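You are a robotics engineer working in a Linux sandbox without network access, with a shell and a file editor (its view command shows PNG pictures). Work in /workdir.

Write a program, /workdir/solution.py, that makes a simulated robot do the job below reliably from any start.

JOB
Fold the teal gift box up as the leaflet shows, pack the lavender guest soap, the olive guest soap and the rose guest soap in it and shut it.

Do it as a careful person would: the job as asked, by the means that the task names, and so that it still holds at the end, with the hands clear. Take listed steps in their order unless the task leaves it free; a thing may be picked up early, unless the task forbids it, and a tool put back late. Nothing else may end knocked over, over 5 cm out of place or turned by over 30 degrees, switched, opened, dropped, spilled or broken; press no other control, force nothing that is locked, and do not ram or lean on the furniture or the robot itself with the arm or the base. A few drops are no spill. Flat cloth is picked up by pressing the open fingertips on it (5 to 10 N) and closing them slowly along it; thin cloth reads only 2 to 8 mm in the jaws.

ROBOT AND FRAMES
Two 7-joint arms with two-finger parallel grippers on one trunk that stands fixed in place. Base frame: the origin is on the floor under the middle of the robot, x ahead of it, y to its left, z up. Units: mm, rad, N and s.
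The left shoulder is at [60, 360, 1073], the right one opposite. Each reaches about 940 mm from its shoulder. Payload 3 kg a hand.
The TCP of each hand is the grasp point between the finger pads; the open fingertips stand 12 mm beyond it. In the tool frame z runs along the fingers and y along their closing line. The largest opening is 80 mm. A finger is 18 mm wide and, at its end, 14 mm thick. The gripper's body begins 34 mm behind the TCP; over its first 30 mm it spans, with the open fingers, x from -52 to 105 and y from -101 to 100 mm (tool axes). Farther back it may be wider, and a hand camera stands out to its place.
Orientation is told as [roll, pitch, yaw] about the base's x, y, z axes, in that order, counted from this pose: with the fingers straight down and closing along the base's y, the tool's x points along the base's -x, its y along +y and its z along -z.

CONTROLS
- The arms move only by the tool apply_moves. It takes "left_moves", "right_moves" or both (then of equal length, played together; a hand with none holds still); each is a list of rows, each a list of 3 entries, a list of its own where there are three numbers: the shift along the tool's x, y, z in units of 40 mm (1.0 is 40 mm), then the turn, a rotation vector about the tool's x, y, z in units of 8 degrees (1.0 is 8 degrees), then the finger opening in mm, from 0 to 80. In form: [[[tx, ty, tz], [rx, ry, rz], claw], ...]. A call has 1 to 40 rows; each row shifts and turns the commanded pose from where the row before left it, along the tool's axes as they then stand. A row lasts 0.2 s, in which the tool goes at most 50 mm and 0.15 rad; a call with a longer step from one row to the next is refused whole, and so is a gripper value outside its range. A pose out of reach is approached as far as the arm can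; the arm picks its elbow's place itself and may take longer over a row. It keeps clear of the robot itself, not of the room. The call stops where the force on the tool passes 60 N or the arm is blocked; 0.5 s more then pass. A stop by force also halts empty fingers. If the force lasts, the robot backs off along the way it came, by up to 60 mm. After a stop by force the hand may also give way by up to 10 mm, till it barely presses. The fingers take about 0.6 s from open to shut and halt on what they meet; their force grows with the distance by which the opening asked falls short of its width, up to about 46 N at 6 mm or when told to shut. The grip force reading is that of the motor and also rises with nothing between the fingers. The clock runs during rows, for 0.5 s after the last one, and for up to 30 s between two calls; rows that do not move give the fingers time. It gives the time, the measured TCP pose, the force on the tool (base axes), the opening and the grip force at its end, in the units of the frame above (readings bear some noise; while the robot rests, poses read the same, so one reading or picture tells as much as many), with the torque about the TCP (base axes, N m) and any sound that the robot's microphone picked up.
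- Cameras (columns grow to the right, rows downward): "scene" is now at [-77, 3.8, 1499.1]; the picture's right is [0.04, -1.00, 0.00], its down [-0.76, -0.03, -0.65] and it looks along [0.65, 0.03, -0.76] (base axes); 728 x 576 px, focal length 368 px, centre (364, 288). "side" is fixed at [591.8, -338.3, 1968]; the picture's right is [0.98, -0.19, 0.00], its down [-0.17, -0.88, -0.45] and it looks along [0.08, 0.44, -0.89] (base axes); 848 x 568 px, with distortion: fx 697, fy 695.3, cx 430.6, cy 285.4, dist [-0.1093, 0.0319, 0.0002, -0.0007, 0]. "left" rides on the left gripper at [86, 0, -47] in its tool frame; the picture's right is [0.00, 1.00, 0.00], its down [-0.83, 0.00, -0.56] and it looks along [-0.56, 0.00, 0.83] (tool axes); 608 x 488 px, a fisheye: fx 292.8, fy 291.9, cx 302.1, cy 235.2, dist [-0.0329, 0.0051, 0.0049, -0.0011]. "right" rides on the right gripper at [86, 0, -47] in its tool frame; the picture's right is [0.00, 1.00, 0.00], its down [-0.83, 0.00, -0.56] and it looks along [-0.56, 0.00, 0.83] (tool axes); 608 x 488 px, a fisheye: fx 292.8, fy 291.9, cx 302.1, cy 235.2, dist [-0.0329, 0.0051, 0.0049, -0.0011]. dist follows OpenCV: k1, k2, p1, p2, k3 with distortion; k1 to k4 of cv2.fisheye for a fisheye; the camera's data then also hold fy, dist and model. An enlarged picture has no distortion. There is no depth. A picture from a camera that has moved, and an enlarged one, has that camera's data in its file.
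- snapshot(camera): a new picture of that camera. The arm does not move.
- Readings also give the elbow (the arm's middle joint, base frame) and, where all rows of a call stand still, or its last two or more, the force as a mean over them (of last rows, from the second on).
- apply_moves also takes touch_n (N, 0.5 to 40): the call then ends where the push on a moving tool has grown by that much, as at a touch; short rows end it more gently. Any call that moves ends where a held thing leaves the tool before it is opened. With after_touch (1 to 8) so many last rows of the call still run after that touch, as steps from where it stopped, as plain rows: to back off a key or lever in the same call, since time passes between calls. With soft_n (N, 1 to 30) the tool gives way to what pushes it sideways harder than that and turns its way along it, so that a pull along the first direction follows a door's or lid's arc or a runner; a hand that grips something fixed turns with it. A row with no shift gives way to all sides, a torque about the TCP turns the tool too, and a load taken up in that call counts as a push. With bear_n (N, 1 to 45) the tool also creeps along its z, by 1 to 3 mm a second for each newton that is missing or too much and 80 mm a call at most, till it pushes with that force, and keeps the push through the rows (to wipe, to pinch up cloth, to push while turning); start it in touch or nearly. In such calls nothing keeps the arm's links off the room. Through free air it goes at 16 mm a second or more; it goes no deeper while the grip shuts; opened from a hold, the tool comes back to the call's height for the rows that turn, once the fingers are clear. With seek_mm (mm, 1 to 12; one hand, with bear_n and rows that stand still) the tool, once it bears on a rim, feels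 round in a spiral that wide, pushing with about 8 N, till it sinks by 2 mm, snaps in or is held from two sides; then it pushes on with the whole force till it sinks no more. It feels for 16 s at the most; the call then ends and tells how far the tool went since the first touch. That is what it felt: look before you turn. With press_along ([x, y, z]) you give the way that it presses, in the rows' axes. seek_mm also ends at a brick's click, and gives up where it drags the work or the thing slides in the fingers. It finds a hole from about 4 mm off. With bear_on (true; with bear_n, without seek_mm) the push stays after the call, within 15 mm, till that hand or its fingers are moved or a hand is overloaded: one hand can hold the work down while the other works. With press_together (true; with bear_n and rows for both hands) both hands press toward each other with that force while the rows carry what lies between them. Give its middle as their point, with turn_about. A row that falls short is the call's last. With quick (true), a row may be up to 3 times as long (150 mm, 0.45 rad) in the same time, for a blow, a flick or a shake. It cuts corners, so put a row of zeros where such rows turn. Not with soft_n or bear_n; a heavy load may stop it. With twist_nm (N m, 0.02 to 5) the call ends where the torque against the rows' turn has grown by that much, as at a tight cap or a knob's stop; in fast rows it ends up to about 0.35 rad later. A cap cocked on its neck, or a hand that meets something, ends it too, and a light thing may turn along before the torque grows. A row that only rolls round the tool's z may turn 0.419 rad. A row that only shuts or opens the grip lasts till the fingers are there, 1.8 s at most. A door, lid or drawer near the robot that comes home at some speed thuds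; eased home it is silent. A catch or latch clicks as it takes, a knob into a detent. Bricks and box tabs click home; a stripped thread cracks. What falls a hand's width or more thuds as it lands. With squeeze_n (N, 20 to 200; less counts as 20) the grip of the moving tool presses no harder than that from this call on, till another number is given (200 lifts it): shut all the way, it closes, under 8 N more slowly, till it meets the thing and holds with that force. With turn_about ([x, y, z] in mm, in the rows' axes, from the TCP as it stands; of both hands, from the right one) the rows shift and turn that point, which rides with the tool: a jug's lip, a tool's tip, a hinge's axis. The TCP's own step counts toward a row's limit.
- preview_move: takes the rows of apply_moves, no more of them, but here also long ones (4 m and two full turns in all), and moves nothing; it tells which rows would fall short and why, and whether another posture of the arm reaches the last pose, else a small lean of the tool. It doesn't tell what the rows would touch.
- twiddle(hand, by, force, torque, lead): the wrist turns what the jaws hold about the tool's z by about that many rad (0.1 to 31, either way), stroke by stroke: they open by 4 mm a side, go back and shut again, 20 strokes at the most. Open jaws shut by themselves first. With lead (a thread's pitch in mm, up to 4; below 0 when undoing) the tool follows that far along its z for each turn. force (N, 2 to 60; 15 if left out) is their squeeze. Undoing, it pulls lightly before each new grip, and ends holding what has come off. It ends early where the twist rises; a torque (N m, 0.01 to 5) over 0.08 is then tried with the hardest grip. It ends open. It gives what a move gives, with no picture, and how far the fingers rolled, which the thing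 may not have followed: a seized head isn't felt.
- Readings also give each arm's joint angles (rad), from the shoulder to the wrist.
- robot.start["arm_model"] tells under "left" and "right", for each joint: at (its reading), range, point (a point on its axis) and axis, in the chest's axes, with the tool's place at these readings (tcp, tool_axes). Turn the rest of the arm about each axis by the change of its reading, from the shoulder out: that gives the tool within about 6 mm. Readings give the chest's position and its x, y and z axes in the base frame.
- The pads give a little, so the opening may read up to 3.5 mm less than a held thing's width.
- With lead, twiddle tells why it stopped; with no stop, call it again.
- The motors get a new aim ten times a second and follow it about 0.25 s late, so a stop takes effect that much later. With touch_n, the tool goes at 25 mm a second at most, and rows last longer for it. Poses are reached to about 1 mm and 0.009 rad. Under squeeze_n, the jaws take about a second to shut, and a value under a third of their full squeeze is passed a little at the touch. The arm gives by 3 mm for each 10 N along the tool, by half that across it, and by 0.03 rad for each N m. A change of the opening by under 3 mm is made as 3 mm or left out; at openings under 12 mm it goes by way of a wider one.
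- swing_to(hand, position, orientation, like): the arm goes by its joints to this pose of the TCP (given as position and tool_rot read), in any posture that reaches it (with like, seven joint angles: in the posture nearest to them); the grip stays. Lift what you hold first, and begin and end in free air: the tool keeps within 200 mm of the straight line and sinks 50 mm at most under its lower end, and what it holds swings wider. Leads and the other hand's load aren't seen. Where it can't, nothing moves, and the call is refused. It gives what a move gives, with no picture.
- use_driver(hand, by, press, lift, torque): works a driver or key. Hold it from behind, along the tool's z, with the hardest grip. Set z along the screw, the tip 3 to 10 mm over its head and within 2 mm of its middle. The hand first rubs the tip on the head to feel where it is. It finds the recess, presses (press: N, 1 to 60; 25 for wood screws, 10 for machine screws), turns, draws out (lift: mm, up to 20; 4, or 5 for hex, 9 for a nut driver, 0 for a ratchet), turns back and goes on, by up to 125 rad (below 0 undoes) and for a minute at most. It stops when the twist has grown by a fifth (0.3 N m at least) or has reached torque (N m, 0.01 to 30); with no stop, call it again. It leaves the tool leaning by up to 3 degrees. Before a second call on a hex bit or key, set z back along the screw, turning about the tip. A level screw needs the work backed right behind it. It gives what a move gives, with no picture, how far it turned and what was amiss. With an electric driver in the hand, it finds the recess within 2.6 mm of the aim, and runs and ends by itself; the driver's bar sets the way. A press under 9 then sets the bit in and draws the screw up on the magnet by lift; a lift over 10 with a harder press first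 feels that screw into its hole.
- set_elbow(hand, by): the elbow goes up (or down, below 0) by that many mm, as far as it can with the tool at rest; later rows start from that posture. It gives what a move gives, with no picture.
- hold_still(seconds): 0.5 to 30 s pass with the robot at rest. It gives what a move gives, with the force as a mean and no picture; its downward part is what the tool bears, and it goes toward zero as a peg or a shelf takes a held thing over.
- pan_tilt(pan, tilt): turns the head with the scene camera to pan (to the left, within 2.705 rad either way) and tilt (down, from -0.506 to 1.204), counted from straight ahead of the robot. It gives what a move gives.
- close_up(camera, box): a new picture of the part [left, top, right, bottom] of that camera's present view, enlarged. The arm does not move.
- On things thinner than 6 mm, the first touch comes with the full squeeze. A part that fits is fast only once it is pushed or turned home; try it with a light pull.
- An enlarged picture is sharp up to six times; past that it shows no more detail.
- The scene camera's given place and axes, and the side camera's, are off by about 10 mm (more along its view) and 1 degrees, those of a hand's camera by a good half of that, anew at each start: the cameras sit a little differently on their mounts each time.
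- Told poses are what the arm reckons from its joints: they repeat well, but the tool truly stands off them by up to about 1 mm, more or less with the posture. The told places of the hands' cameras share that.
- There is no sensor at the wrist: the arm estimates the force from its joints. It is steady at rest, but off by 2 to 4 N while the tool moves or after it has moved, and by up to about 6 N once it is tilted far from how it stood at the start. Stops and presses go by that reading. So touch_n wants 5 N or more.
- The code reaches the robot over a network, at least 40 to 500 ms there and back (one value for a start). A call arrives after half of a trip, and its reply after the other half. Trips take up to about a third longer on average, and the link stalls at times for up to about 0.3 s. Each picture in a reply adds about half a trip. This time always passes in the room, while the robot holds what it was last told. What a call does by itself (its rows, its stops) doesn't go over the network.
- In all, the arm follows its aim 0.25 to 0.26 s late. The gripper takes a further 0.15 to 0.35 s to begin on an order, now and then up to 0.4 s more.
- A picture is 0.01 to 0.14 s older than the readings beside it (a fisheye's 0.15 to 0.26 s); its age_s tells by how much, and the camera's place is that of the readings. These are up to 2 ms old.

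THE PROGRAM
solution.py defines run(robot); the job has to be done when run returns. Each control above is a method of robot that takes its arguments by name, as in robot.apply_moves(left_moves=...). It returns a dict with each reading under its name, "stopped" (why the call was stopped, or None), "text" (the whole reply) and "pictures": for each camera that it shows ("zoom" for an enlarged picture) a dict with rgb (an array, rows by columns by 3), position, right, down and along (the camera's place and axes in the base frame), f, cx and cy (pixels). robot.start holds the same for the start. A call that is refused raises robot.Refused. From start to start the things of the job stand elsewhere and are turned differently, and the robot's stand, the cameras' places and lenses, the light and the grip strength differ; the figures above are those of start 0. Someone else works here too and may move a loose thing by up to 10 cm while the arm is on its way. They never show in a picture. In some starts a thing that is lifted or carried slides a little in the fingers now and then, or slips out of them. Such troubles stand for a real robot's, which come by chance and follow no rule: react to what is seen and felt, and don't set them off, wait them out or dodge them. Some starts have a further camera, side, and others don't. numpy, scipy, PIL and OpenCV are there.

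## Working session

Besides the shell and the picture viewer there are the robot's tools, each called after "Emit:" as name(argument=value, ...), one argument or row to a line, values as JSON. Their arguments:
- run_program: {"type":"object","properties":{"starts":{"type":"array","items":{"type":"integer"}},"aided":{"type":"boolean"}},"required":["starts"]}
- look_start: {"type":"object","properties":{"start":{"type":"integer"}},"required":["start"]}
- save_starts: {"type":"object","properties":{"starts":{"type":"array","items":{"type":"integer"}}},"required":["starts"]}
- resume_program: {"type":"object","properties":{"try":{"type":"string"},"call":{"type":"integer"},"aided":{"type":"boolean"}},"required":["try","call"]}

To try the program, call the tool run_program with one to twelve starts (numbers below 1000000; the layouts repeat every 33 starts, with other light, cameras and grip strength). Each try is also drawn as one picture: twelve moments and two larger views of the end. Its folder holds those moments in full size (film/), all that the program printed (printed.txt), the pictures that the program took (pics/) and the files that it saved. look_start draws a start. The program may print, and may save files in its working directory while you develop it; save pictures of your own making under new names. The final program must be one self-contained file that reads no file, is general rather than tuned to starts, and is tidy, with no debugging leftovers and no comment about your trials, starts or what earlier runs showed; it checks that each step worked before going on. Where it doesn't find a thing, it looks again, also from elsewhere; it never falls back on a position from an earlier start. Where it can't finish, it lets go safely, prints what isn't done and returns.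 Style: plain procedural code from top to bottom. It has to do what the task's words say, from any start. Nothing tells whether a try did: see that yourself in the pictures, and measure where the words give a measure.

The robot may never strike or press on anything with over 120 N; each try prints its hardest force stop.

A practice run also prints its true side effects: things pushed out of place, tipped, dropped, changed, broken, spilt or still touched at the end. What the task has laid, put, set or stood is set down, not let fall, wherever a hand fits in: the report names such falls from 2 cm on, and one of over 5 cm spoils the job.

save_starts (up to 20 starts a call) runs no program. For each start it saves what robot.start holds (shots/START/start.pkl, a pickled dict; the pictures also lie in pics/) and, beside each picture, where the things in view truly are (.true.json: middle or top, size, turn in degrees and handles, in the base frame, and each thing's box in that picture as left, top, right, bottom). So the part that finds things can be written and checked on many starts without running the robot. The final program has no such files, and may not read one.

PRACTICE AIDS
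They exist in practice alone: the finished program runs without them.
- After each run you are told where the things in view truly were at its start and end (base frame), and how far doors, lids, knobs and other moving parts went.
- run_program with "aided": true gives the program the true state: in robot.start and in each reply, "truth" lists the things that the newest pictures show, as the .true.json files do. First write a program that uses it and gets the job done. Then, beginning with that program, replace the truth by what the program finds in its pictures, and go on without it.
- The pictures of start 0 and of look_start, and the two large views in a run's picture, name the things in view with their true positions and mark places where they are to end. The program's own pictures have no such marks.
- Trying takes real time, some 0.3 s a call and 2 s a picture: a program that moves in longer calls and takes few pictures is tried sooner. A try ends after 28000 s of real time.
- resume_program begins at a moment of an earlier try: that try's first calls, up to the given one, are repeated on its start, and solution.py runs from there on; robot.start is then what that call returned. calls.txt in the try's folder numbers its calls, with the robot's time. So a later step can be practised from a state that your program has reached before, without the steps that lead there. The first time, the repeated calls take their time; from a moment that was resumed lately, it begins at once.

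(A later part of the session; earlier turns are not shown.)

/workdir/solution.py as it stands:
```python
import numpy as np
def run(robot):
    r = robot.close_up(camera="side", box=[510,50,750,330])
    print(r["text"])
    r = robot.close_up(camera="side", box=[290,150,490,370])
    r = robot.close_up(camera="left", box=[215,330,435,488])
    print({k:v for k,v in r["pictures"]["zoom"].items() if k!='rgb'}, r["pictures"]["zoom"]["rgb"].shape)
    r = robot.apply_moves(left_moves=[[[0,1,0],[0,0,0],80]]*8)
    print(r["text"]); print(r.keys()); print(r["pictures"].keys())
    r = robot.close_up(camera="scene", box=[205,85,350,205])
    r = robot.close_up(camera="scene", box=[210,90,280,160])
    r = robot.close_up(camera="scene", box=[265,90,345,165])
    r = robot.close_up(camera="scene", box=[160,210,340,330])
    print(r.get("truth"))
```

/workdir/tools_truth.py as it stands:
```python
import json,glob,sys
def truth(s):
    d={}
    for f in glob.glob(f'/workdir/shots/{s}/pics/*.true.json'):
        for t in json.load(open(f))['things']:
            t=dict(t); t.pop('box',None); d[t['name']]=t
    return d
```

Emit:
run_program(
  starts=[0],
  aided=true,
)

```text
start 0: the program ran to its end; ended at 7 s after 8 calls; force stops 0; side effects: none; picture: runs/002_start0/film.png
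truly, at the start (base frame, mm): teal gift box middle [627.0, 318.0, 744.0], turned -25.0 degrees; lavender guest soap middle [842.0, -42.0, 763.0], turned 80.0 degrees; teal gift box inside top [628.0, 320.0, 746.0], turned -25.0 degrees; olive guest soap middle [772.0, -26.0, 763.0], turned 77.0 degrees; rose guest soap middle [702.0, -10.0, 763.0], turned 74.0 degrees; teal gift box left front ear middle [480.0, 291.0, 744.0], turned to -0.0 degrees (shut 90.0, open 0.0); teal gift box left side middle [518.0, 370.0, 744.0], turned to 0.0 degrees (shut 90.0, open 0.0); teal gift box front wall middle [590.0, 241.0, 744.0], turned to -0.0 degrees (shut 90.0, open 0.0); teal gift box wall top middle [578.0, 216.0, 744.0], turned to -0.0 degrees (shut 90.0, open 0.0); teal gift box inner wall middle [567.0, 192.0, 744.0], turned to -0.0 degrees (shut 90.0, open 0.0); teal gift box left back ear middle [555.0, 447.0, 744.0], turned to 0.0 degrees (shut 90.0, open 0.0); teal gift box back wall middle [664.0, 396.0, 744.0], turned to -0.0 degrees (shut 90.0, open 0.0); teal gift box right front ear middle [698.0, 188.0, 744.0], turned to -0.0 degrees (shut 90.0, open 0.0); teal gift box right side middle [736.0, 267.0, 744.0], turned to 0.0 degrees (shut 90.0, open 0.0); teal gift box left lid wing middle [600.0, 518.0, 744.0], turned to 0.0 degrees (shut 90.0, open 0.0); teal gift box lid middle [698.0, 469.0, 744.0], turned to -0.0 degrees (shut 90.0, open 0.0)
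truly, at the end (base frame, mm): teal gift box middle [627.0, 318.0, 744.0], turned -25.0 degrees; lavender guest soap middle [842.0, -42.0, 763.0], turned 80.0 degrees; teal gift box inside top [628.0, 320.0, 746.0], turned -25.0 degrees; olive guest soap middle [772.0, -26.0, 763.0], turned 77.0 degrees; rose guest soap middle [702.0, -10.0, 763.0], turned 74.0 degrees; teal gift box left lid wing middle [600.0, 518.0, 744.0], turned to 0.0 degrees (shut 90.0, open 0.0); teal gift box left back ear middle [555.0, 447.0, 744.0], turned to 0.0 degrees (shut 90.0, open 0.0); small yellow t-shirt middle [746.0, 722.0, 772.0], its own corners (two of the hem, then the upper outer ends) [[696.0, 696.0, 744.0], [696.0, 760.0, 744.0], [710.0, 813.0, 744.0], [793.0, 713.0, 744.0]], the middle of its top edge [725.0, 770.0, 776.0], 21% lying open; teal gift box lid flap middle [731.0, 537.0, 744.0], turned to 0.0 degrees (shut 90.0, open 0.0); teal gift box lid middle [698.0, 469.0, 744.0], turned to -0.0 degrees (shut 90.0, open 0.0); teal gift box left side middle [518.0, 370.0, 744.0], turned to 0.0 degrees (shut 90.0, open 0.0); teal gift box back wall middle [664.0, 396.0, 744.0], turned to -0.0 degrees (shut 90.0, open 0.0); hand towel middle [774.0, -368.0, 1175.0], its own corners [[656.0, -394.0, 1047.0], [892.0, -356.0, 1049.0], [885.0, -334.0, 1057.0], [657.0, -382.0, 1059.0]], 6% lying open; teal gift box right lid wing middle [798.0, 424.0, 744.0], turned to 0.0 degrees (shut 90.0, open 0.0)
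truly, parts that move: teal gift box left front ear turns from 90 (shut) to 0 (open) degrees: -0 at the start, -0 to -0 on the way, -0 at the end; teal gift box left side turns from 90 (shut) to 0 (open) degrees: 0 at the start, 0 to 0 on the way, 0 at the end; teal gift box front wall turns from 90 (shut) to 0 (open) degrees: -0 at the start, -0 to -0 on the way, -0 at the end; teal gift box wall top turns from 90 (shut) to 0 (open) degrees: -0 at the start, -0 to -0 on the way, -0 at the end; teal gift box inner wall turns from 90 (shut) to 0 (open) degrees: -0 at the start, -0 to -0 on the way, -0 at the end; teal gift box left back ear turns from 90 (shut) to 0 (open) degrees: 0 at the start, 0 to 0 on the way, 0 at the end; teal gift box back wall turns from 90 (shut) to 0 (open) degrees: -0 at the start, -0 to -0 on the way, -0 at the end; teal gift box right front ear turns from 90 (shut) to 0 (open) degrees: -0 at the start, -0 to -0 on the way, -0 at the end
 'teal gift box inside', 'top': [628.0, 320.0, 746.0], 'size': [166.0, 86.0], 'yaw': -25.0}, {'name': 'olive guest soap', 'centre': [772.0, -26.0, 763.0], 'size': [60.0, 36.0, 21.0], 'yaw': 77.0, 'tilt': 0, 'foot_top_z': [753.0, 774.0]}, {'name': 'rose guest soap', 'centre': [702.0, -10.0, 763.0], 'size': [60.0, 36.0, 21.0], 'yaw': 74.0, 'tilt': 0, 'foot_top_z': [753.0, 774.0]}, {'name': 'teal gift box left lid wing', 'centre': [600.0, 518.0, 744.0], 'handles': [[592.0, 535.0, 744.0]], 'moves': 'turns', 'axis': [0.43, 0.9, 0.0], 'pivot': [615.0, 508.0, 744.0], 'now': 0.0, 'shut_open': [90.0, 0.0]}, {'name': 'teal gift box left back ear', 'centre': [555.0, 447.0, 744.0], 'handles': [[572.0, 462.0, 744.0]], 'moves': 'turns', 'axis': [0.9, -0.43, 0.0], 'pivot': [542.0, 423.0, 744.0], 'now': 0.0, 'shut_open': [90.0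, 0.0]}, {'name': 'small yellow t-shirt', 'centre': [746.0, 722.0, 772.0], 'corners': [[838.0, 742.0, 769.0], [686.0, 808.0, 747.0], [649.0, 670.0, 747.0], [774.0, 651.0, 806.0]], 'top_z': 842.0, 'own_corners': [[696.0, 696.0, 744.0], [696.0, 760.0, 744.0], [710.0, 813.0, 744.0], [793.0, 713.0, 744.0]], 'lies_open': 0.21, 'neck': [725.0, 770.0, 776.0]}, {'name': 'teal gift box lid flap', 'centre': [731.0, 537.0, 744.0], 'handles': [[736.0, 548.0, 744.0]], 'moves': 'turns', 'axis': [0.9, -0.43, 0.0], 'pivot': [722.0, 519.0, 744.0], 'now': 0.0, 'shut_open': [90.0, 0.0]}, {'name': 'teal gift box lid', 'centre': [698.0, 469.0, 744.0], 'moves': 'turns', 'axis': [0.9, -0.43, 0.0], 'pivot': [674.0, 417.0, 744.0], 'now': -0.0, 'shut_open': [90.0, 0.0]}, {'name': 'teal gift box left side', 'centre': [518.0, 370.0, 744.0], 'moves': 'turns', 'axis': [0.43, 0.9, 0.0], 'pivot': [540.0, 360.0, 744.0], 'now': 0.0, 'shut_open': [90.0, 0.0]}, {'name': 'teal gift box back wall', 'centre': [664.0, 396.0, 744.0], 'moves': 'turns', 'axis': [0.9, -0.43, 0.0], 'pivot': [653.0, 374.0, 744.0], 'now': -0.0, 'shut_open': [90.0, 0.0]}, {'name': 'hand towel', 'centre': [774.0, -368.0, 1175.0], 'corners': [[898.0, -352.0, 1286.0], [893.0, -333.0, 1222.0], [657.0, -382.0, 1059.0], [649.0, -396.0, 1123.0]], 'top_z': 1299.0, 'own_corners': [[656.0, -394.0, 1047.0], [892.0, -356.0, 1049.0], [885.0, -334.0, 1057.0], [657.0, -382.0, 1059.0]], 'lies_open': 0.06}, {'name': 'teal gift box right lid wing', 'centre': [798.0, 424.0, 744.0], 'handles': [[816.0, 428.0, 744.0]], 'moves': 'turns', 'axis': [-0.43, -0.9, 0.0], 'pivot': [781.0, 429.0, 744.0], 'now': 0.0, 'shut_open': [90.0, 0.0]}]
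```

```bash
cd /workdir; ls -R runs; cat runs/002_start0/calls.txt; head -c 3500 runs/002_start0/printed.txt; cat runs/002_start0/pics/*zoom*.json | head -c 1500
```

```text
runs:
002_start0

runs/002_start0:
calls.txt
film
film.png
pics
printed.txt
solution.py

runs/002_start0/film:
00_0s.png
01_0s.png
02_0s.png
03_5s.png
04_5s.png
05_5s.png
06_5s.png
07_5s.png
08_5s.png
09_7s.png
10_7s.png
11_7s.png

runs/002_start0/pics:
000_left.json
000_left.png
000_right.json
000_right.png
000_scene.json
000_scene.png
000_side.json
000_side.png
001_zoom.json
001_zoom.png
002_zoom.json
002_zoom.png
003_zoom.json
003_zoom.png
005_zoom.json
005_zoom.png
006_zoom.json
006_zoom.png
008_zoom.json
008_zoom.png
009_zoom.json
009_zoom.png
1 0.2 s close_up
2 0.7 s close_up
3 1.2 s close_up
4 4.5 s apply_moves
5 4.8 s close_up
6 5.4 s close_up
7 5.8 s close_up
8 6.3 s close_up
1.97 times; it has an f, cx and cy of its own
{'position': array([ 452.1,  309.9, 1088.6]), 'right': array([0.e+00, 1.e+00, 6.e-04]), 'down': array([ 8.276e-01, -4.000e-04,  5.613e-01]), 'along': array([ 5.613e-01,  5.000e-04, -8.276e-01]), 'f': 520.7, 'cx': 229.8, 'cy': -145.1, 'age_s': 0.207} (608, 608, 3)
clock: 4.5
left_position: [536.7, 628.9, 1041.0]
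left_tool_rot: [-0.002, 0.002, 0.002]
left_ft_force: [1.4, 2.5, -1.3]
left_moment: [-0.24, 0.32, 0.06]
left_gripper_width: 80.0
left_grasp_force: 0.0
left_joint angles: [-0.246, 0.031, -0.269, 2.112, 0.01, 1.0, -0.52]
left_elbow: [141.1, 403.0, 1386.2]
right_position: [419.9, -577.3, 1062.9]
right_tool_rot: [-0.002, -0.002, 0.002]
right_ft_force: [1.1, 0.5, 0.0]
right_moment: [-0.03, 0.18, 0.0]
right_gripper_width: 80.0
right_grasp_force: 0.0
right_joint angles: [-0.546, -0.377, 0.002, 2.491, 0.002, 1.026, -0.545]
right_elbow: [26.2, -338.9, 1397.0]
left joints allow a turn about the tool's z of: [2.967, -2.443]
chest position: [0.1, -0.1, 1073.1]
chest axes: [[1.0, 0.0, 0.0], [0.0, 1.0, 0.0], [0.0, 0.0, 1.0]]
head pan, tilt: [0.044, 0.866]
dict_keys(['stopped', 'text', 'clock', 'left_position', 'left_tool_rot', 'left_ft_force', 'left_moment', 'left_gripper_width', 'left_grasp_force', 'left_joint angles', 'left_elbow', 'right_position', 'right_tool_rot', 'right_ft_force', 'right_moment', 'right_gripper_width', 'right_grasp_force', 'right_joint angles', 'right_elbow', "left joints allow a turn about the tool's z of", 'chest position', 'chest axes', 'head pan, tilt', 'truth', 'pictures'])
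dict_keys([])
[{'name': 'teal gift box', 'centre': [627.0, 318.0, 744.0], 'size': [193.0, 123.0, 3.0], 'yaw': -25.0, 'tilt': 0, 'foot_top_z': [743.0, 746.0]}, {'name': 'lavender guest soap', 'centre': [842.0, -42.0, 763.0], 'size': [60.0, 36.0, 21.0], 'yaw': 80.0, 'tilt': 0, 'foot_top_z': [753.0, 774.0]}, {'name': 'teal gift box inside', 'top': [628.0, 320.0, 746.0], 'size': [166.0, 86.0], 'yaw': -25.0}, {'name': 'olive guest soap', 'centre': [772.0, -26.0, 763.0], 'size': [60.0, 36.0, 21.0], 'yaw': 77.0, 'tilt': 0, 'foot_top_z': [753.0, 774.0]}, {'name': 'rose guest soap', 'centre': [702.0, -10.0, 763.0], 'size': [60.0, 36.0, 21.0], 'yaw': 74.0, 'tilt': 0, 'foot_top_z': [753.0, 774.0]}, {'name': 'teal gift box left lid wing', 'centre': [600.0, 518.0, 744.0], 'handles': [[592.0, 535.0, 744.0]], 'moves': 'turns', 'axis': [0.43, 0.9, 0.0], 'pivot': [615.0, 508.0, 744.0], 'now': 0.0, 'shut_open': [90.0, 0.0]}, {'name': 'teal gift box left back ear', 'centre': [555.0, 447.0, 744.0], 'handles': [[572.0, 462.0, 744.0]], 'moves': 'turns', 'axis': [0.9, -0.43, 0.0], 'pivot': [542.0, 423.0, 744.0], 'now': 0.0, 'shut_open': [90.0, 0.0]}, {'name': 'small yellow t-shirt', 'centre': [746.0, 722.0, 772.0], 'corners': [[838.0, 742.0, 769.0], [686.0, 808.0, 747.0], [649.0, 670.0, 747.0], [774.0, 651.0, 806.0]], 'top_z': 842.0, 'own_corners': [[696.0, 696.0, 744.0], [696.0, 760.0, 744.0], [710.0, 813.0, 744.0], [793.0, 713.0, 744.0]], 'lies_open': 0.21, 'neck': [725.0, 770.0, 776.0]}, {'name': 'teal gift box lid flap', 'centre': [731.0, 537.0, 744.0], 'handles': [[736.0, 548.0, 744.0]], 'moves': 'turns', 'axis': [0.9, -0.43, 0.0], 'pivot': [722.0, 519.0, 744.0], 'now': 0.0, 'shut_open': [90.0, 0.0]}, {'name': 'teal gift box lid', 'centre': [698.0, 469.0, 744.0], 'moves': 'turns', 'axis':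 [0.9, -0.43, 0.0], 'pivot': [674.0, 417.0, 744.0], 'now': -0.0, 'shut_open': [90.0, 0.0]}, {'name': 'teal gift box left side', 'centr{"position": [591.8, -338.3, 1968.0], "right": [0.9823, -0.1873, 0.0], "down": [-0.1671, -0.8762, -0.4521], "along": [0.0847, 0.4441, -0.892], "f": 1372.3, "cx": 19.5, "cy": 481.5, "age_s": 0.079}{"position": [591.8, -338.3, 1968.0], "right": [0.9823, -0.1873, 0.0], "down": [-0.1671, -0.8762, -0.4521], "along": [0.0847, 0.4441, -0.892], "f": 1794.2, "cx": 529.4, "cy": 352.1, "age_s": 0.072}{"position": [452.1, 309.9, 1088.6], "right": [0.0, 1.0, 0.0006], "down": [0.8276, -0.0004, 0.5613], "along": [0.5613, 0.0005, -0.8276], "f": 520.7, "cx": 229.8, "cy": -145.1, "age_s": 0.207}{"position": [-77.0, 3.8, 1499.1], "right": [0.0434, -0.9991, 0.0], "down": [-0.7612, -0.033, -0.6477], "along": [0.6471, 0.0281, -0.7619], "f": 1764.5, "cx": 779.2, "cy": 974.4, "age_s": 0.098}{"position": [-77.0, 3.8, 1499.1], "right": [0.0434, -0.9991, 0.0], "down": [-0.7612, -0.033, -0.6477], "along": [0.6471, 0.0281, -0.7619], "f": 3024.8, "cx": 1343.2, "cy": 1629.3, "age_s": 0.084}{"position": [-77.0, 3.8, 1499.1], "right": [0.0434, -0.9991, 0.0], "down": [-0.7612, -0.033, -0.6477], "along": [0.6471, 0.0281, -0.7619], "f": 2823.2, "cx": 817.1, "cy": 1520.6, "age_s": 0.087}{"position": [-77.0, 3.8, 1499.1], "right": [0.0434, -0.9991, 0.0], "down": [-0.7612, -0.033, -0.6477], "along": [0.6471, 0.0281, -0.7619], "f": 1486.7, "cx": 825.1, "cy": 360.8, "age_s": 0.103}
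```

View /workdir/runs/002_start0/pics/005_zoom.png

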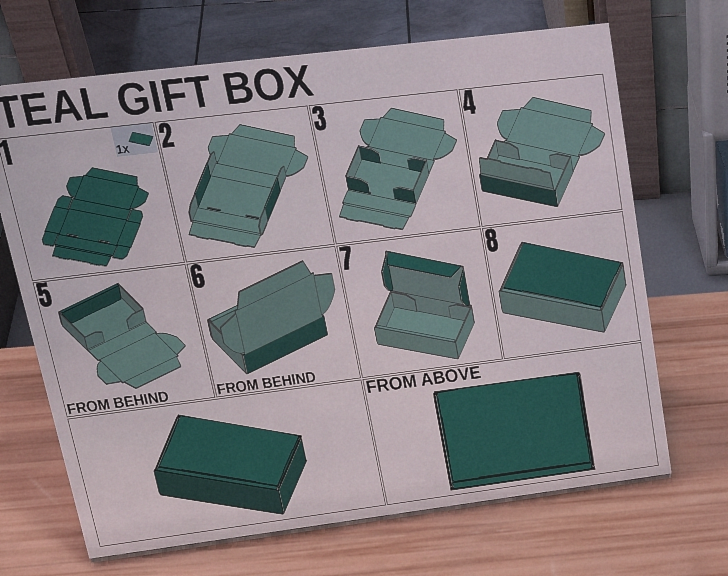

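View /workdir/runs/002_start0/pics/006_zoom.png

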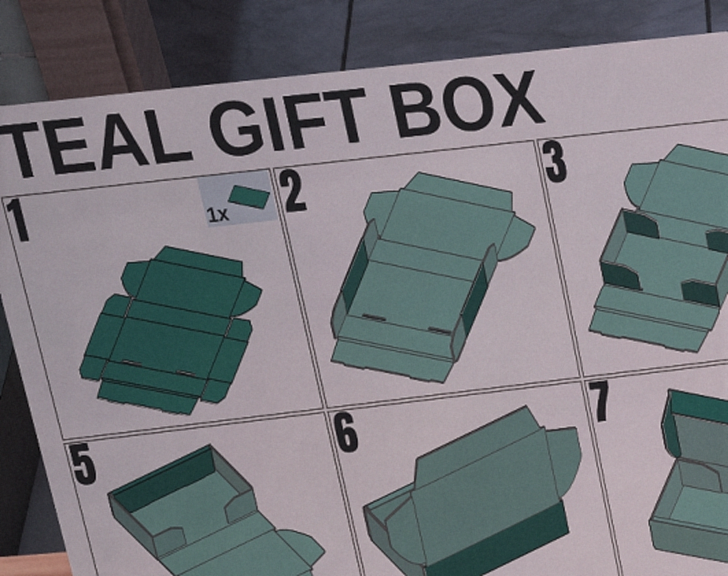

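View /workdir/runs/002_start0/pics/008_zoom.png

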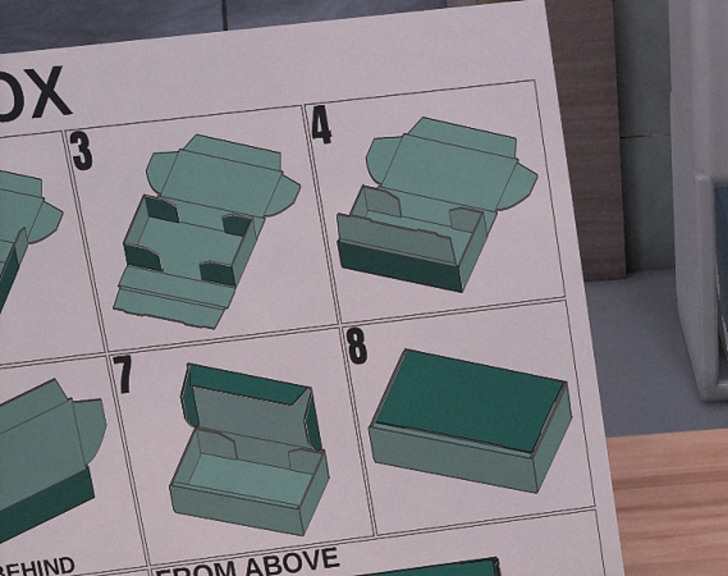

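View /workdir/runs/002_start0/pics/002_zoom.png

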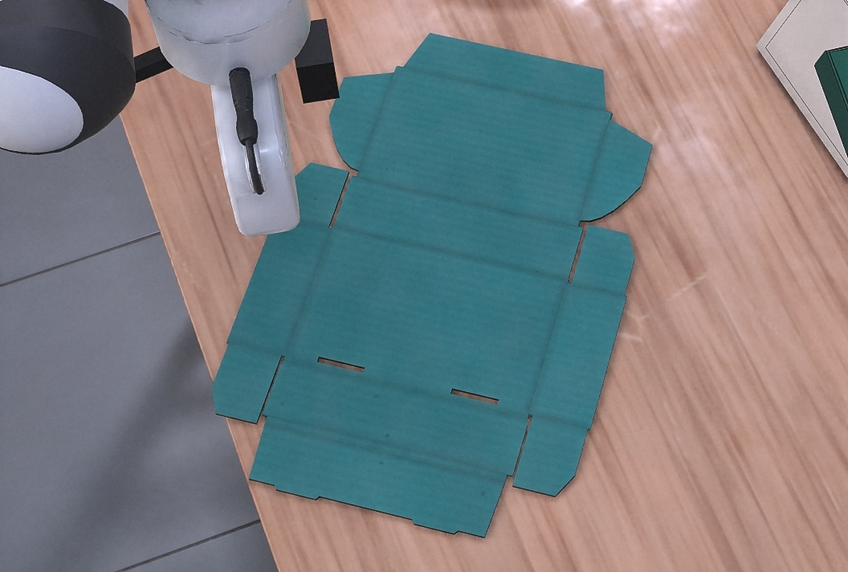

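View /workdir/runs/002_start0/pics/009_zoom.png

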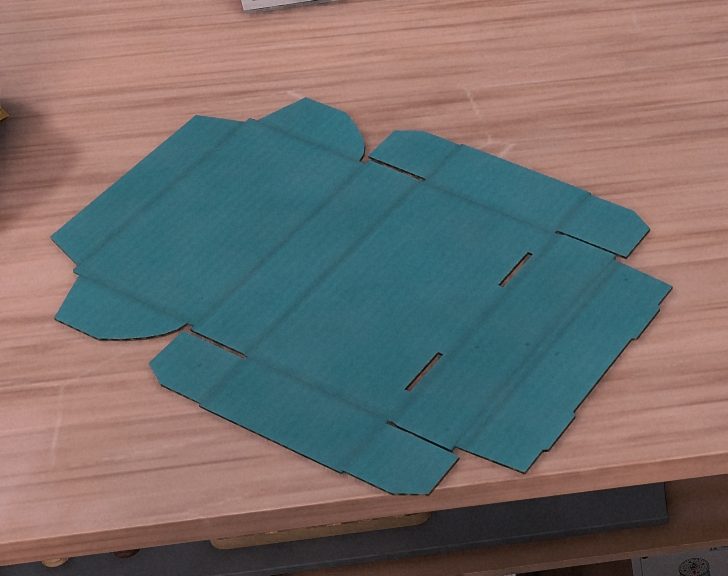

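View /workdir/runs/002_start0/film.png

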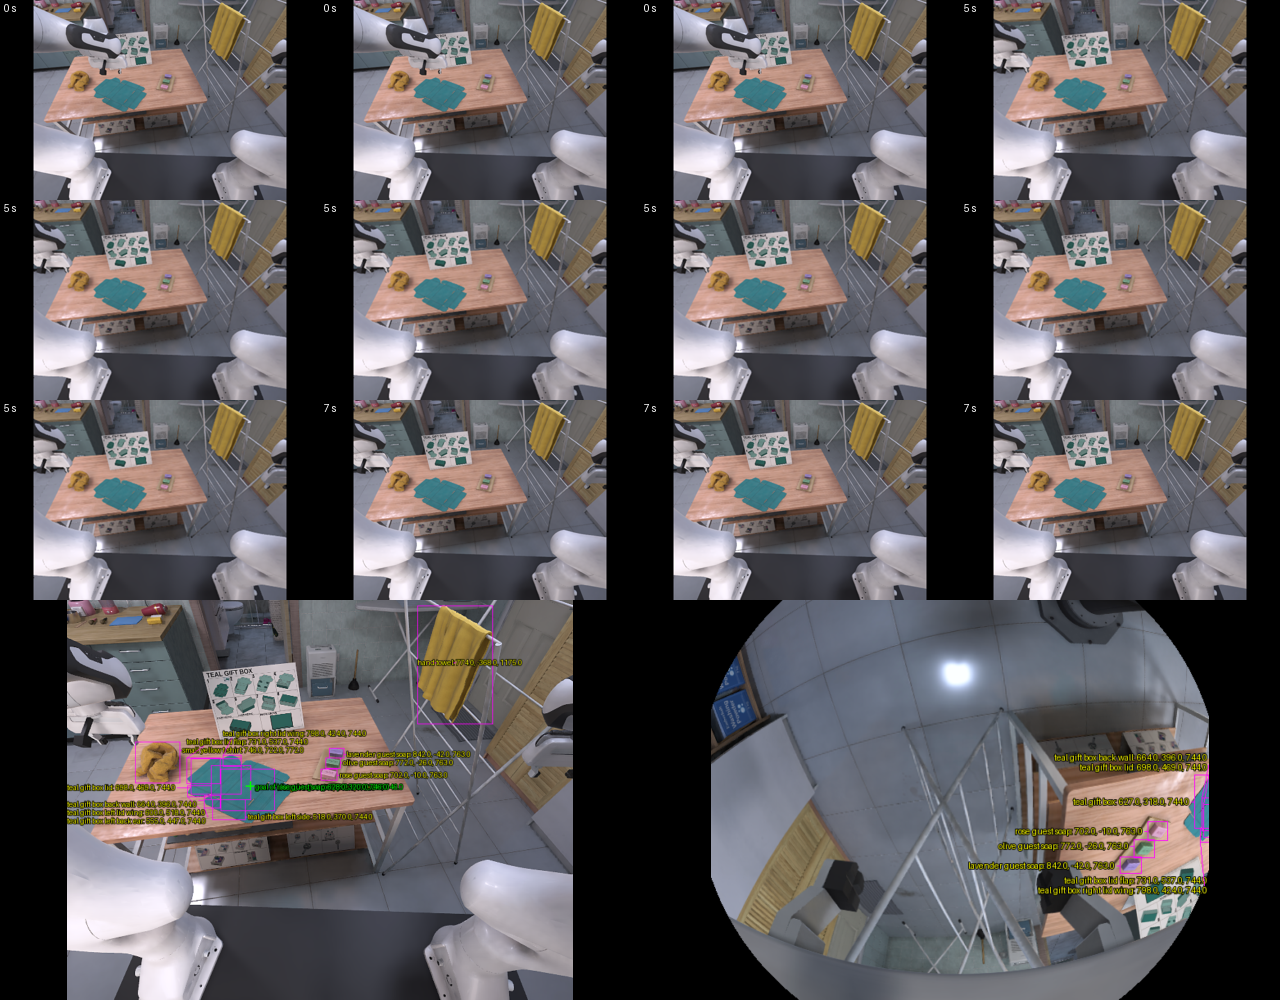

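```bash
cd /workdir; pip list 2>/dev/null | head -40; python3 -c "
from tools_truth import *
import numpy as np, pickle
acc={}
for s in range(20):
    d=truth(s); b=d['teal gift box']
    c=np.array(b['centre'][:2]); a=np.radians(b['yaw'])
    # refine yaw
    if 'teal gift box left side' in d and 'teal gift box right side' in d:
        v=np.array(d['teal gift box right side']['centre'])-d['teal gift box left side']['centre']; a=np.arctan2(v[1],v[0])
    R=np.array([[np.cos(a),-np.sin(a)],[np.sin(a),np.cos(a)]])
    for k,v in d.items():
        if not k.startswith('teal'): continue
        for f in ('centre','pivot','handles','top'):
            if f in v:
                p=np.array(v[f]).reshape(-1)[:2]
                acc.setdefault((k,f),[]).append(R.T@(p-c))
    p=pickle.load(open(f'shots/{s}/start.pkl','rb'))
    print(s,p['left_position'],p['left_tool_rot'],p['right_position'],p['right_tool_rot'],p['head pan, tilt'],p['chest position'],[(k,v['rgb'].shape[:2],v['f'],v.get('model')) for k,v in p['pictures'].items()])
for k in sorted(acc): print(k,len(acc[k]),np.round(np.mean(acc[k],0),1))
"
```

```text
0 [536.8, 309.7, 1040.9] [0.0, 0.002, 0.002] [419.9, -577.2, 1063.0] [-0.002, -0.002, 0.002] [0.044, 0.866] [0.1, -0.1, 1073.1] [('scene', (576, 728), 367.6, None), ('right', (488, 608), 292.8, 'fisheye'), ('left', (488, 608), 292.8, 'fisheye'), ('side', (568, 848), 697.0, 'radial')]
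1 [484.7, 313.7, 1040.2] [0.0, 0.0, 0.0] [586.3, -191.8, 1087.7] [-0.002, -0.002, 0.0] [0.127, 0.878] [0.1, 0.0, 1073.2] [('scene', (576, 728), 363.6, None), ('right', (488, 608), 292.8, 'fisheye'), ('left', (488, 608), 292.8, 'fisheye'), ('side', (568, 848), 468.7, 'radial')]
2 [502.0, 410.1, 994.9] [0.0, 0.0, -0.002] [526.6, -95.5, 1019.1] [0.0, 0.0, 0.0] [0.297, 0.827] [-0.1, -0.1, 1073.0] [('scene', (576, 728), 368.2, None), ('right', (488, 608), 292.8, 'fisheye'), ('left', (488, 608), 292.8, 'fisheye'), ('side', (568, 848), 610.6, 'radial')]
3 [483.9, -32.0, 1088.0] [0.0, 0.0, -0.002] [506.0, -460.1, 1009.7] [0.0, 0.0, 0.0] [-0.316, 0.878] [-0.1, -0.1, 1073.2] [('scene', (576, 728), 311.4, None), ('right', (488, 608), 292.8, 'fisheye'), ('left', (488, 608), 292.8, 'fisheye'), ('side', (568, 848), 649.7, 'radial')]
4 [520.8, 242.1, 984.1] [0.0, 0.0, 0.0] [604.0, -185.0, 984.3] [0.0, 0.0, 0.0] [0.061, 0.747] [-0.1, -0.0, 1073.1] [('scene', (576, 728), 337.8, None), ('right', (488, 608), 292.8, 'fisheye'), ('left', (488, 608), 292.8, 'fisheye'), ('side', (568, 848), 520.1, 'radial')]
5 [551.7, 110.9, 1054.9] [0.002, 0.0, -0.002] [507.0, -435.5, 986.6] [0.0, 0.0, 0.0] [-0.105, 0.82] [0.0, 0.0, 1073.0] [('scene', (576, 728), 341.9, None), ('right', (488, 608), 292.8, 'fisheye'), ('left', (488, 608), 292.8, 'fisheye'), ('side', (568, 848), 458.9, 'radial')]
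6 [553.7, 358.6, 1062.1] [0.0, 0.002, 0.0] [550.4, -104.1, 1023.1] [0.0, 0.0, 0.0] [-0.024, 0.62] [-0.0, -0.2, 1073.0] [('scene', (576, 728), 359.4, None), ('right', (488, 608), 292.8, 'fisheye'), ('left', (488, 608), 292.8, 'fisheye'), ('side', (568, 848), 470.5, 'radial')]
7 [524.8, 441.2, 1047.4] [0.0, 0.0, 0.0] [428.9, -560.4, 1067.4] [0.0, 0.0, 0.0] [0.124, 0.749] [-0.0, 0.0, 1073.1] [('scene', (576, 728), 310.0, None), ('right', (488, 608), 292.8, 'fisheye'), ('left', (488, 608), 292.8, 'fisheye'), ('side', (568, 848), 630.4, 'radial')]
8 [494.6, 169.2, 1087.0] [0.0, 0.0, 0.0] [498.4, -216.2, 1055.0] [-0.002, 0.0, 0.001] [-0.084, 0.815] [-0.1, 0.0, 1072.9] [('scene', (576, 728), 274.5, None), ('right', (488, 608), 292.8, 'fisheye'), ('left', (488, 608), 292.8, 'fisheye'), ('side', (568, 848), 577.2, 'radial')]
9 [490.6, 291.5, 1015.4] [0.0, 0.0, 0.0] [479.2, -73.1, 1004.1] [0.0, 0.0, 0.0] [0.11, 0.829] [-0.0, -0.2, 1072.9] [('scene', (576, 728), 316.8, None), ('right', (488, 608), 292.8, 'fisheye'), ('left', (488, 608), 292.8, 'fisheye'), ('side', (568, 848), 697.0, 'radial')]
10 [466.5, 223.8, 1040.9] [0.0, 0.0, -0.002] [618.6, -199.2, 995.3] [0.0, 0.0, 0.0] [0.009, 0.855] [0.0, 0.0, 1072.8] [('scene', (576, 728), 317.6, None), ('right', (488, 608), 292.8, 'fisheye'), ('left', (488, 608), 292.8, 'fisheye'), ('side', (568, 848), 442.7, 'radial')]
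11 [428.4, 316.4, 1059.7] [-0.002, 0.0, 0.0] [479.9, -72.2, 1040.0] [0.0, 0.0, -0.002] [0.136, 0.799] [0.1, 0.1, 1072.9] [('scene', (576, 728), 299.3, None), ('right', (488, 608), 292.8, 'fisheye'), ('left', (488, 608), 292.8, 'fisheye'), ('side', (568, 848), 593.4, 'radial')]
12 [557.7, 241.1, 1038.5] [0.0, 0.0, -0.002] [555.1, -274.9, 1033.3] [0.0, 0.0, 0.0] [-0.007, 0.766] [0.1, -0.1, 1073.0] [('scene', (576, 728), 351.0, None), ('right', (488, 608), 292.8, 'fisheye'), ('left', (488, 608), 292.8, 'fisheye'), ('side', (568, 848), 530.3, 'radial')]
13 [585.7, 357.0, 1039.7] [-0.002, 0.0, 0.0] [560.9, -137.6, 1028.9] [0.0, 0.0, -0.001] [0.152, 0.777] [-0.1, 0.0, 1073.1] [('scene', (576, 728), 293.9, None), ('right', (488, 608), 292.8, 'fisheye'), ('left', (488, 608), 292.8, 'fisheye'), ('side', (568, 848), 524.3, 'radial')]
14 [650.2, 23.1, 1073.2] [0.0, 0.004, 0.002] [425.4, -295.5, 1014.4] [0.0, 0.0, 0.002] [-0.26, 0.838] [-0.0, -0.1, 1073.0] [('scene', (576, 728), 280.6, None), ('right', (488, 608), 292.8, 'fisheye'), ('left', (488, 608), 292.8, 'fisheye'), ('side', (568, 848), 638.7, 'radial')]
15 [405.2, 61.3, 1064.1] [0.0, 0.002, -0.002] [462.0, -311.6, 1084.5] [0.0, 0.0, 0.0] [-0.106, 0.86] [0.1, 0.0, 1073.1] [('scene', (576, 728), 314.2, None), ('right', (488, 608), 292.8, 'fisheye'), ('left', (488, 608), 292.8, 'fisheye'), ('side', (568, 848), 472.4, 'radial')]
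16 [571.6, 156.7, 1039.5] [0.0, 0.0, 0.0] [451.8, -247.3, 984.1] [0.0, 0.0, 0.001] [-0.094, 0.885] [-0.1, -0.1, 1073.0] [('scene', (576, 728), 278.7, None), ('right', (488, 608), 292.8, 'fisheye'), ('left', (488, 608), 292.8, 'fisheye'), ('side', (568, 848), 519.8, 'radial')]
17 [490.1, 236.5, 973.4] [0.0, 0.0, 0.0] [421.8, -239.8, 1023.8] [0.0, 0.0, 0.0] [-0.202, 0.738] [-0.1, -0.1, 1072.9] [('scene', (576, 728), 312.7, None), ('right', (488, 608), 292.8, 'fisheye'), ('left', (488, 608), 292.8, 'fisheye'), ('side', (568, 848), 519.3, 'radial')]
18 [562.9, 396.9, 1006.7] [0.0, 0.002, 0.0] [521.2, -81.1, 997.1] [0.0, -0.002, 0.002] [0.251, 0.88] [0.1, -0.1, 1072.9] [('scene', (576, 728), 377.0, None), ('right', (488, 608), 292.8, 'fisheye'), ('left', (488, 608), 292.8, 'fisheye'), ('side', (568, 848), 465.8, 'radial')]
19 [520.5, 339.3, 1050.1] [0.0, 0.0, 0.002] [567.3, -113.2, 1033.7] [0.0, 0.0, 0.002] [0.197, 0.808] [0.0, 0.1, 1073.1] [('scene', (576, 728), 327.5, None), ('right', (488, 608), 292.8, 'fisheye'), ('left', (488, 608), 292.8, 'fisheye'), ('side', (568, 848), 573.6, 'radial')]
('teal gift box', 'centre') 20 [0. 0.]
('teal gift box back wall', 'centre') 20 [ 0.1 85.9]
('teal gift box back wall', 'pivot') 20 [-0.1 61.8]
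('teal gift box front wall', 'centre') 18 [  0.  -85.7]
('teal gift box front wall', 'pivot') 18 [ -0.  -61.6]
('teal gift box inner wall', 'centre') 11 [   0.  -139.8]
('teal gift box inner wall', 'handles') 11 [-1.000e-01 -1.556e+02]
('teal gift box inner wall', 'pivot') 11 [  -0.  -116.4]
('teal gift box inside', 'top') 20 [0.1 1.8]
('teal gift box left back ear', 'centre') 17 [-120.5   85.3]
('teal gift box left back ear', 'handles') 17 [-110.7  105.8]
('teal gift box left back ear', 'pivot') 17 [-121.2   58.2]
('teal gift box left front ear', 'centre') 12 [-120.6  -87.5]
('teal gift box left front ear', 'handles') 12 [-111.  -110.1]
('teal gift box left front ear', 'pivot') 12 [-121.4  -58.2]
('teal gift box left lid wing', 'centre') 14 [-109.6  169.1]
('teal gift box left lid wing', 'handles') 14 [-124.   180.4]
('teal gift box left lid wing', 'pivot') 14 [-92.  166.4]
('teal gift box left side', 'centre') 18 [-120.6   -0. ]
('teal gift box left side', 'pivot') 18 [-96.4   0.2]
('teal gift box lid', 'centre') 13 [1.000e-01 1.665e+02]
('teal gift box lid', 'pivot') 13 [  0.  109.7]
('teal gift box lid flap', 'centre') 7 [  0.3 242.2]
('teal gift box lid flap', 'handles') 7 [  0.4 254.6]
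('teal gift box lid flap', 'pivot') 7 [  0.3 222.7]
('teal gift box right back ear', 'centre') 13 [120.7  85.2]
('teal gift box right back ear', 'handles') 13 [116.5 105.8]
('teal gift box right back ear', 'pivot') 13 [121.3  58.3]
('teal gift box right front ear', 'centre') 9 [120.6 -87.2]
('teal gift box right front ear', 'handles') 9 [ 116.5 -109.9]
('teal gift box right front ear', 'pivot') 9 [121.2 -58.1]
('teal gift box right lid wing', 'centre') 11 [109.8 169.1]
('teal gift box right lid wing', 'handles') 11 [124.1 180.3]
('teal gift box right lid wing', 'pivot') 11 [ 92.  166.3]
('teal gift box right side', 'centre') 15 [1.207e+02 1.000e-01]
('teal gift box right side', 'pivot') 15 [96.5  0.2]
('teal gift box wall top', 'centre') 13 [  -0.  -113.1]
('teal gift box wall top', 'pivot') 13 [   0.2 -109.6]
```

```bash
mkdir -p /workdir/dev; cd /workdir/dev; cat > lib0.py <<'E'
import numpy as np, cv2, pickle, time
from scipy.spatial.transform import Rotation as Rot
R0 = np.diag([-1.0, 1.0, -1.0])
S = {}
def rpy2R(r): return Rot.from_euler("xyz", r).as_matrix() @ R0
def R2rpy(R): return Rot.from_matrix(R @ R0.T).as_euler("xyz")
def note(r):
    if "left_position" in r: S["r"] = r
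    if r.get("truth"):
        for t in r["truth"]: S.setdefault("truth", {})[t["name"].replace("teal gift box", "box")] = t
    return r
def init(robot):
    S["robot"] = robot; note(robot.start)
    if "r" not in S: note(robot.hold_still(seconds=0.5))
    S["grip"] = {h: min(80, max(0, S["r"][h + "_gripper_width"])) for h in ("left", "right")}
def pose(h): return np.array(S["r"][h + "_position"], float), rpy2R(S["r"][h + "_tool_rot"])
def force(h): return np.array(S["r"][h + "_ft_force"], float)
def rows_for(h, path):
    p, R = pose(h); rows = []
    for q, Q, g in path:
        rows.append([(R.T @ (q - p) / 40).tolist(), (Rot.from_matrix(R.T @ Q).as_rotvec() / np.radians(8)).tolist(), float(g)])
        p, R = q, Q
    return rows
def line(p, R, q, Q, g, step=40, turn=0.13, n=None):
    q = np.array(q, float); v = Rot.from_matrix(R.T @ Q).as_rotvec()
    n = n or int(max(1, np.ceil(np.linalg.norm(q - p) / step), np.ceil(np.linalg.norm(v) / turn)))
    return [(p + (q - p) * k / n, R @ Rot.from_rotvec(v * k / n).as_matrix(), g) for k in range(1, n + 1)]
def go(h, q, Q=None, g=None, step=40, turn=0.13, **kw):
    p, R = pose(h)
    if Q is None: Q = R
    if g is None: g = S["grip"][h]
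    S["grip"][h] = g
    path = line(p, R, q, Q, g, step, turn)
    for i in range(0, len(path), 40):
        r = note(S["robot"].apply_moves(**{h + "_moves": rows_for(h, path[i:i + 40])}, **kw))
        if r["stopped"]: break
    return r
def frame(z, x):
    z = np.array(z, float); z /= np.linalg.norm(z); x = np.array(x, float); x -= z * (x @ z); x /= np.linalg.norm(x)
    return np.column_stack([x, np.cross(z, x), z])
def proj(c, P):
    d = np.asarray(P, float) - c["position"]
    x, y, z = d @ c["right"], d @ c["down"], d @ c["along"]
    if c.get("model") == "fisheye":
        r = np.hypot(x, y); t = np.arctan2(r, z); k = c["dist"]
        s = t * (1 + k[0]*t**2 + k[1]*t**4 + k[2]*t**6 + k[3]*t**8) / np.maximum(r, 1e-9)
        x, y = x * s, y * s
    else:
        x, y = x / z, y / z
        if c.get("model") == "radial":
            k = c["dist"]; r2 = x*x + y*y; s = 1 + k[0]*r2 + k[1]*r2*r2; x, y = x*s, y*s
    return np.stack([c["cx"] + c["f"] * x, c["cy"] + c.get("fy", c["f"]) * y], -1)
def snap(cam):
    r = note(S["robot"].snapshot(camera=cam)); S.setdefault("cam", {})[cam] = r["pictures"][cam]; return r["pictures"][cam]
def zoom(cam, P, half, name=None):
    c = S.get("cam", {}).get(cam) or S["robot"].start.get("pictures", {}).get(cam) or snap(cam)
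    u = proj(c, P); k = c["f"] * half / np.linalg.norm(np.array(P) - c["position"])
    H, W = c["rgb"].shape[:2]
    box = [max(0, u[0] - k * W / H), max(0, u[1] - k), min(W, u[0] + k * W / H), min(H, u[1] + k)]
    z = note(S["robot"].close_up(camera=cam, box=[int(round(b)) for b in box]))["pictures"]["zoom"]
    if name: save(name, z)
    return z
def save(name, z):
    cv2.imwrite(name + ".png", z["rgb"][..., ::-1]); pickle.dump((z, {k: v for k, v in S["r"].items() if k != "pictures"}, S.get("truth")), open(name + ".pkl", "wb"))
E
cat > e1.py <<'E'
def run(robot):
    init(robot)
    c = robot.start["pictures"]["scene"]
    # top view of the blank
    look = frame([0.56,0,-0.83],[-1,0,0])
    look = frame([-0.56,0,-0.83],[-1,0,0])
    cam = np.array([650,360,1044.])
    r = go("left", cam - look @ [86,0,-47], look); print(r["stopped"], pose("left"))
    save("top", snap("left"))
    z = robot.close_up(camera="left", box=[100,60,500,420])["pictures"]["zoom"]; save("topz", z)
    for i in range(3):
        r = note(robot.apply_moves(left_moves=[[[0,0,0],[0,0,0],80]]*2)); print(r["left_position"], r["left_tool_rot"], r["clock"])
    P = np.array([550,200,1150.])
    v = P - c["position"]; v /= np.linalg.norm(v)
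    side = np.cross([0,0,1], v); side /= np.linalg.norm(side)
    z = -side
    for nm, x, g in (("a", v, 80), ("b", v, 0), ("c", np.cross(z, v), 0), ("d", -v, 20)):
        try:
            r = note(robot.swing_to(hand="left", position=P.tolist(), orientation=R2rpy(frame(z, x)).tolist()))
        except robot.Refused as e:
            print(e); continue
        r = go("left", P, frame(z, x), g); print(r["stopped"], r["left_position"], r["left_gripper_width"], r["left_joint angles"])
        zoom("scene", P - z * 20, 60, "g" + nm)
        zoom("scene", P - z * 100, 170, "h" + nm)
E
cat lib0.py e1.py > ../solution.py
```

```text
(no output)
```

Emit:
run_program(
  starts=[0],
  aided=true,
)

```text
start 0: the program ran to its end; ended at 32 s after 22 calls; force stops 0; side effects: none; picture: runs/003_start0/film.png
truly, at the start (base frame, mm): teal gift box middle [627.0, 318.0, 744.0], turned -25.0 degrees; lavender guest soap middle [842.0, -42.0, 763.0], turned 80.0 degrees; teal gift box inside top [628.0, 320.0, 746.0], turned -25.0 degrees; olive guest soap middle [772.0, -26.0, 763.0], turned 77.0 degrees; rose guest soap middle [702.0, -10.0, 763.0], turned 74.0 degrees; teal gift box left front ear middle [480.0, 291.0, 744.0], turned to -0.0 degrees (shut 90.0, open 0.0); teal gift box left side middle [518.0, 370.0, 744.0], turned to 0.0 degrees (shut 90.0, open 0.0); teal gift box front wall middle [590.0, 241.0, 744.0], turned to -0.0 degrees (shut 90.0, open 0.0); teal gift box wall top middle [578.0, 216.0, 744.0], turned to -0.0 degrees (shut 90.0, open 0.0); teal gift box inner wall middle [567.0, 192.0, 744.0], turned to -0.0 degrees (shut 90.0, open 0.0); teal gift box left back ear middle [555.0, 447.0, 744.0], turned to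 0.0 degrees (shut 90.0, open 0.0); teal gift box back wall middle [664.0, 396.0, 744.0], turned to -0.0 degrees (shut 90.0, open 0.0); teal gift box right front ear middle [698.0, 188.0, 744.0], turned to -0.0 degrees (shut 90.0, open 0.0); teal gift box right side middle [736.0, 267.0, 744.0], turned to 0.0 degrees (shut 90.0, open 0.0); teal gift box left lid wing middle [600.0, 518.0, 744.0], turned to 0.0 degrees (shut 90.0, open 0.0); teal gift box lid middle [698.0, 469.0, 744.0], turned to -0.0 degrees (shut 90.0, open 0.0)
truly, at the end (base frame, mm): teal gift box middle [627.0, 318.0, 744.0], turned -25.0 degrees; lavender guest soap middle [842.0, -42.0, 763.0], turned 80.0 degrees; teal gift box inside top [628.0, 320.0, 746.0], turned -25.0 degrees; olive guest soap middle [772.0, -26.0, 763.0], turned 77.0 degrees; rose guest soap middle [702.0, -10.0, 763.0], turned 74.0 degrees; teal gift box inner wall middle [567.0, 192.0, 744.0], turned to -0.0 degrees (shut 90.0, open 0.0); teal gift box wall top middle [578.0, 216.0, 744.0], turned to -0.0 degrees (shut 90.0, open 0.0); teal gift box front wall middle [590.0, 241.0, 744.0], turned to -0.0 degrees (shut 90.0, open 0.0); teal gift box left front ear middle [480.0, 291.0, 744.0], turned to -0.0 degrees (shut 90.0, open 0.0); hand towel middle [774.0, -368.0, 1175.0], its own corners [[656.0, -394.0, 1047.0], [892.0, -356.0, 1049.0], [885.0, -334.0, 1057.0], [657.0, -382.0, 1059.0]], 6% lying open; teal gift box right front ear middle [698.0, 188.0, 744.0], turned to -0.0 degrees (shut 90.0, open 0.0); teal gift box left side middle [518.0, 370.0, 744.0], turned to 0.0 degrees (shut 90.0, open 0.0)
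truly, parts that move: teal gift box left front ear turns from 90 (shut) to 0 (open) degrees: -0 at the start, -0 to -0 on the way, -0 at the end; teal gift box left side turns from 90 (shut) to 0 (open) degrees: 0 at the start, 0 to 0 on the way, 0 at the end; teal gift box front wall turns from 90 (shut) to 0 (open) degrees: -0 at the start, -0 to -0 on the way, -0 at the end; teal gift box wall top turns from 90 (shut) to 0 (open) degrees: -0 at the start, -0 to -0 on the way, -0 at the end; teal gift box inner wall turns from 90 (shut) to 0 (open) degrees: -0 at the start, -0 to -0 on the way, -0 at the end; teal gift box left back ear turns from 90 (shut) to 0 (open) degrees: 0 at the start, 0 to 0 on the way, 0 at the end; teal gift box back wall turns from 90 (shut) to 0 (open) degrees: -0 at the start, -0 to -0 on the way, -0 at the end; teal gift box right front ear turns from 90 (shut) to 0 (open) degrees: -0 at the start, -0 to -0 on the way, -0 at the end
None (array([695.1, 360. , 956.4]), array([[-0.82702583,  0.00112433, -0.56216281],
       [ 0.        ,  0.999998  ,  0.002     ],
       [ 0.56216393,  0.00165405, -0.82702417]]))
[694.9, 360.0, 956.9] [0.002, 0.595, 0.0] 4.1
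[694.9, 360.1, 956.9] [0.002, 0.595, 0.0] 5.4
[694.9, 360.1, 956.9] [0.002, 0.595, 0.0] 6.6
None [550.1, 200.2, 1150.8] 80.0 [1.534, -1.155, -1.272, 2.525, 0.949, 0.372, -3.156]
None [550.1, 200.0, 1149.8] 0.0 [1.541, -1.18, -1.278, 2.531, 0.913, 0.353, -3.133]
None [549.9, 199.7, 1149.9] 0.0 [0.209, -0.194, -0.246, 2.475, 1.724, 1.335, 1.318]
None [550.0, 200.1, 1150.1] 19.8 [0.106, -0.187, -0.15, 2.471, 1.724, 1.358, -0.246]
```

```bash
cd /workdir; ls runs/003_start0; cat > dev/mont.py <<'E'
import sys, cv2, numpy as np
# usage: mont.py out cols width files...
out, cols, w = sys.argv[1], int(sys.argv[2]), int(sys.argv[3]); fs = sys.argv[4:]
ims=[]
for f in fs:
    im=cv2.imread(f); im=cv2.resize(im,(w,int(im.shape[0]*w/im.shape[1])),interpolation=cv2.INTER_AREA)
    cv2.putText(im,f.split('/')[-1][:-4] if len(set(x.rsplit('/',1)[0] for x in fs))==1 else f.split('runs/')[-1][:-4],(4,14),0,0.5,(0,255,255),1,cv2.LINE_AA); ims.append(im)
h=max(i.shape[0] for i in ims); rows=(len(ims)+cols-1)//cols
M=np.zeros((h*rows,w*cols,3),np.uint8)
for k,i in enumerate(ims): M[k//cols*h:k//cols*h+i.shape[0],k%cols*w:k%cols*w+w]=i
cv2.imwrite(out,M)
E
python3 dev/mont.py pics/a.png 4 480 runs/003_start0/g?.png runs/003_start0/h?.png
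```

```text
calls.txt
film
film.png
ga.pkl
ga.png
gb.pkl
gb.png
gc.pkl
gc.png
gd.pkl
gd.png
ha.pkl
ha.png
hb.pkl
hb.png
hc.pkl
hc.png
hd.pkl
hd.png
pics
printed.txt
solution.py
top.pkl
top.png
topz.pkl
topz.png
```

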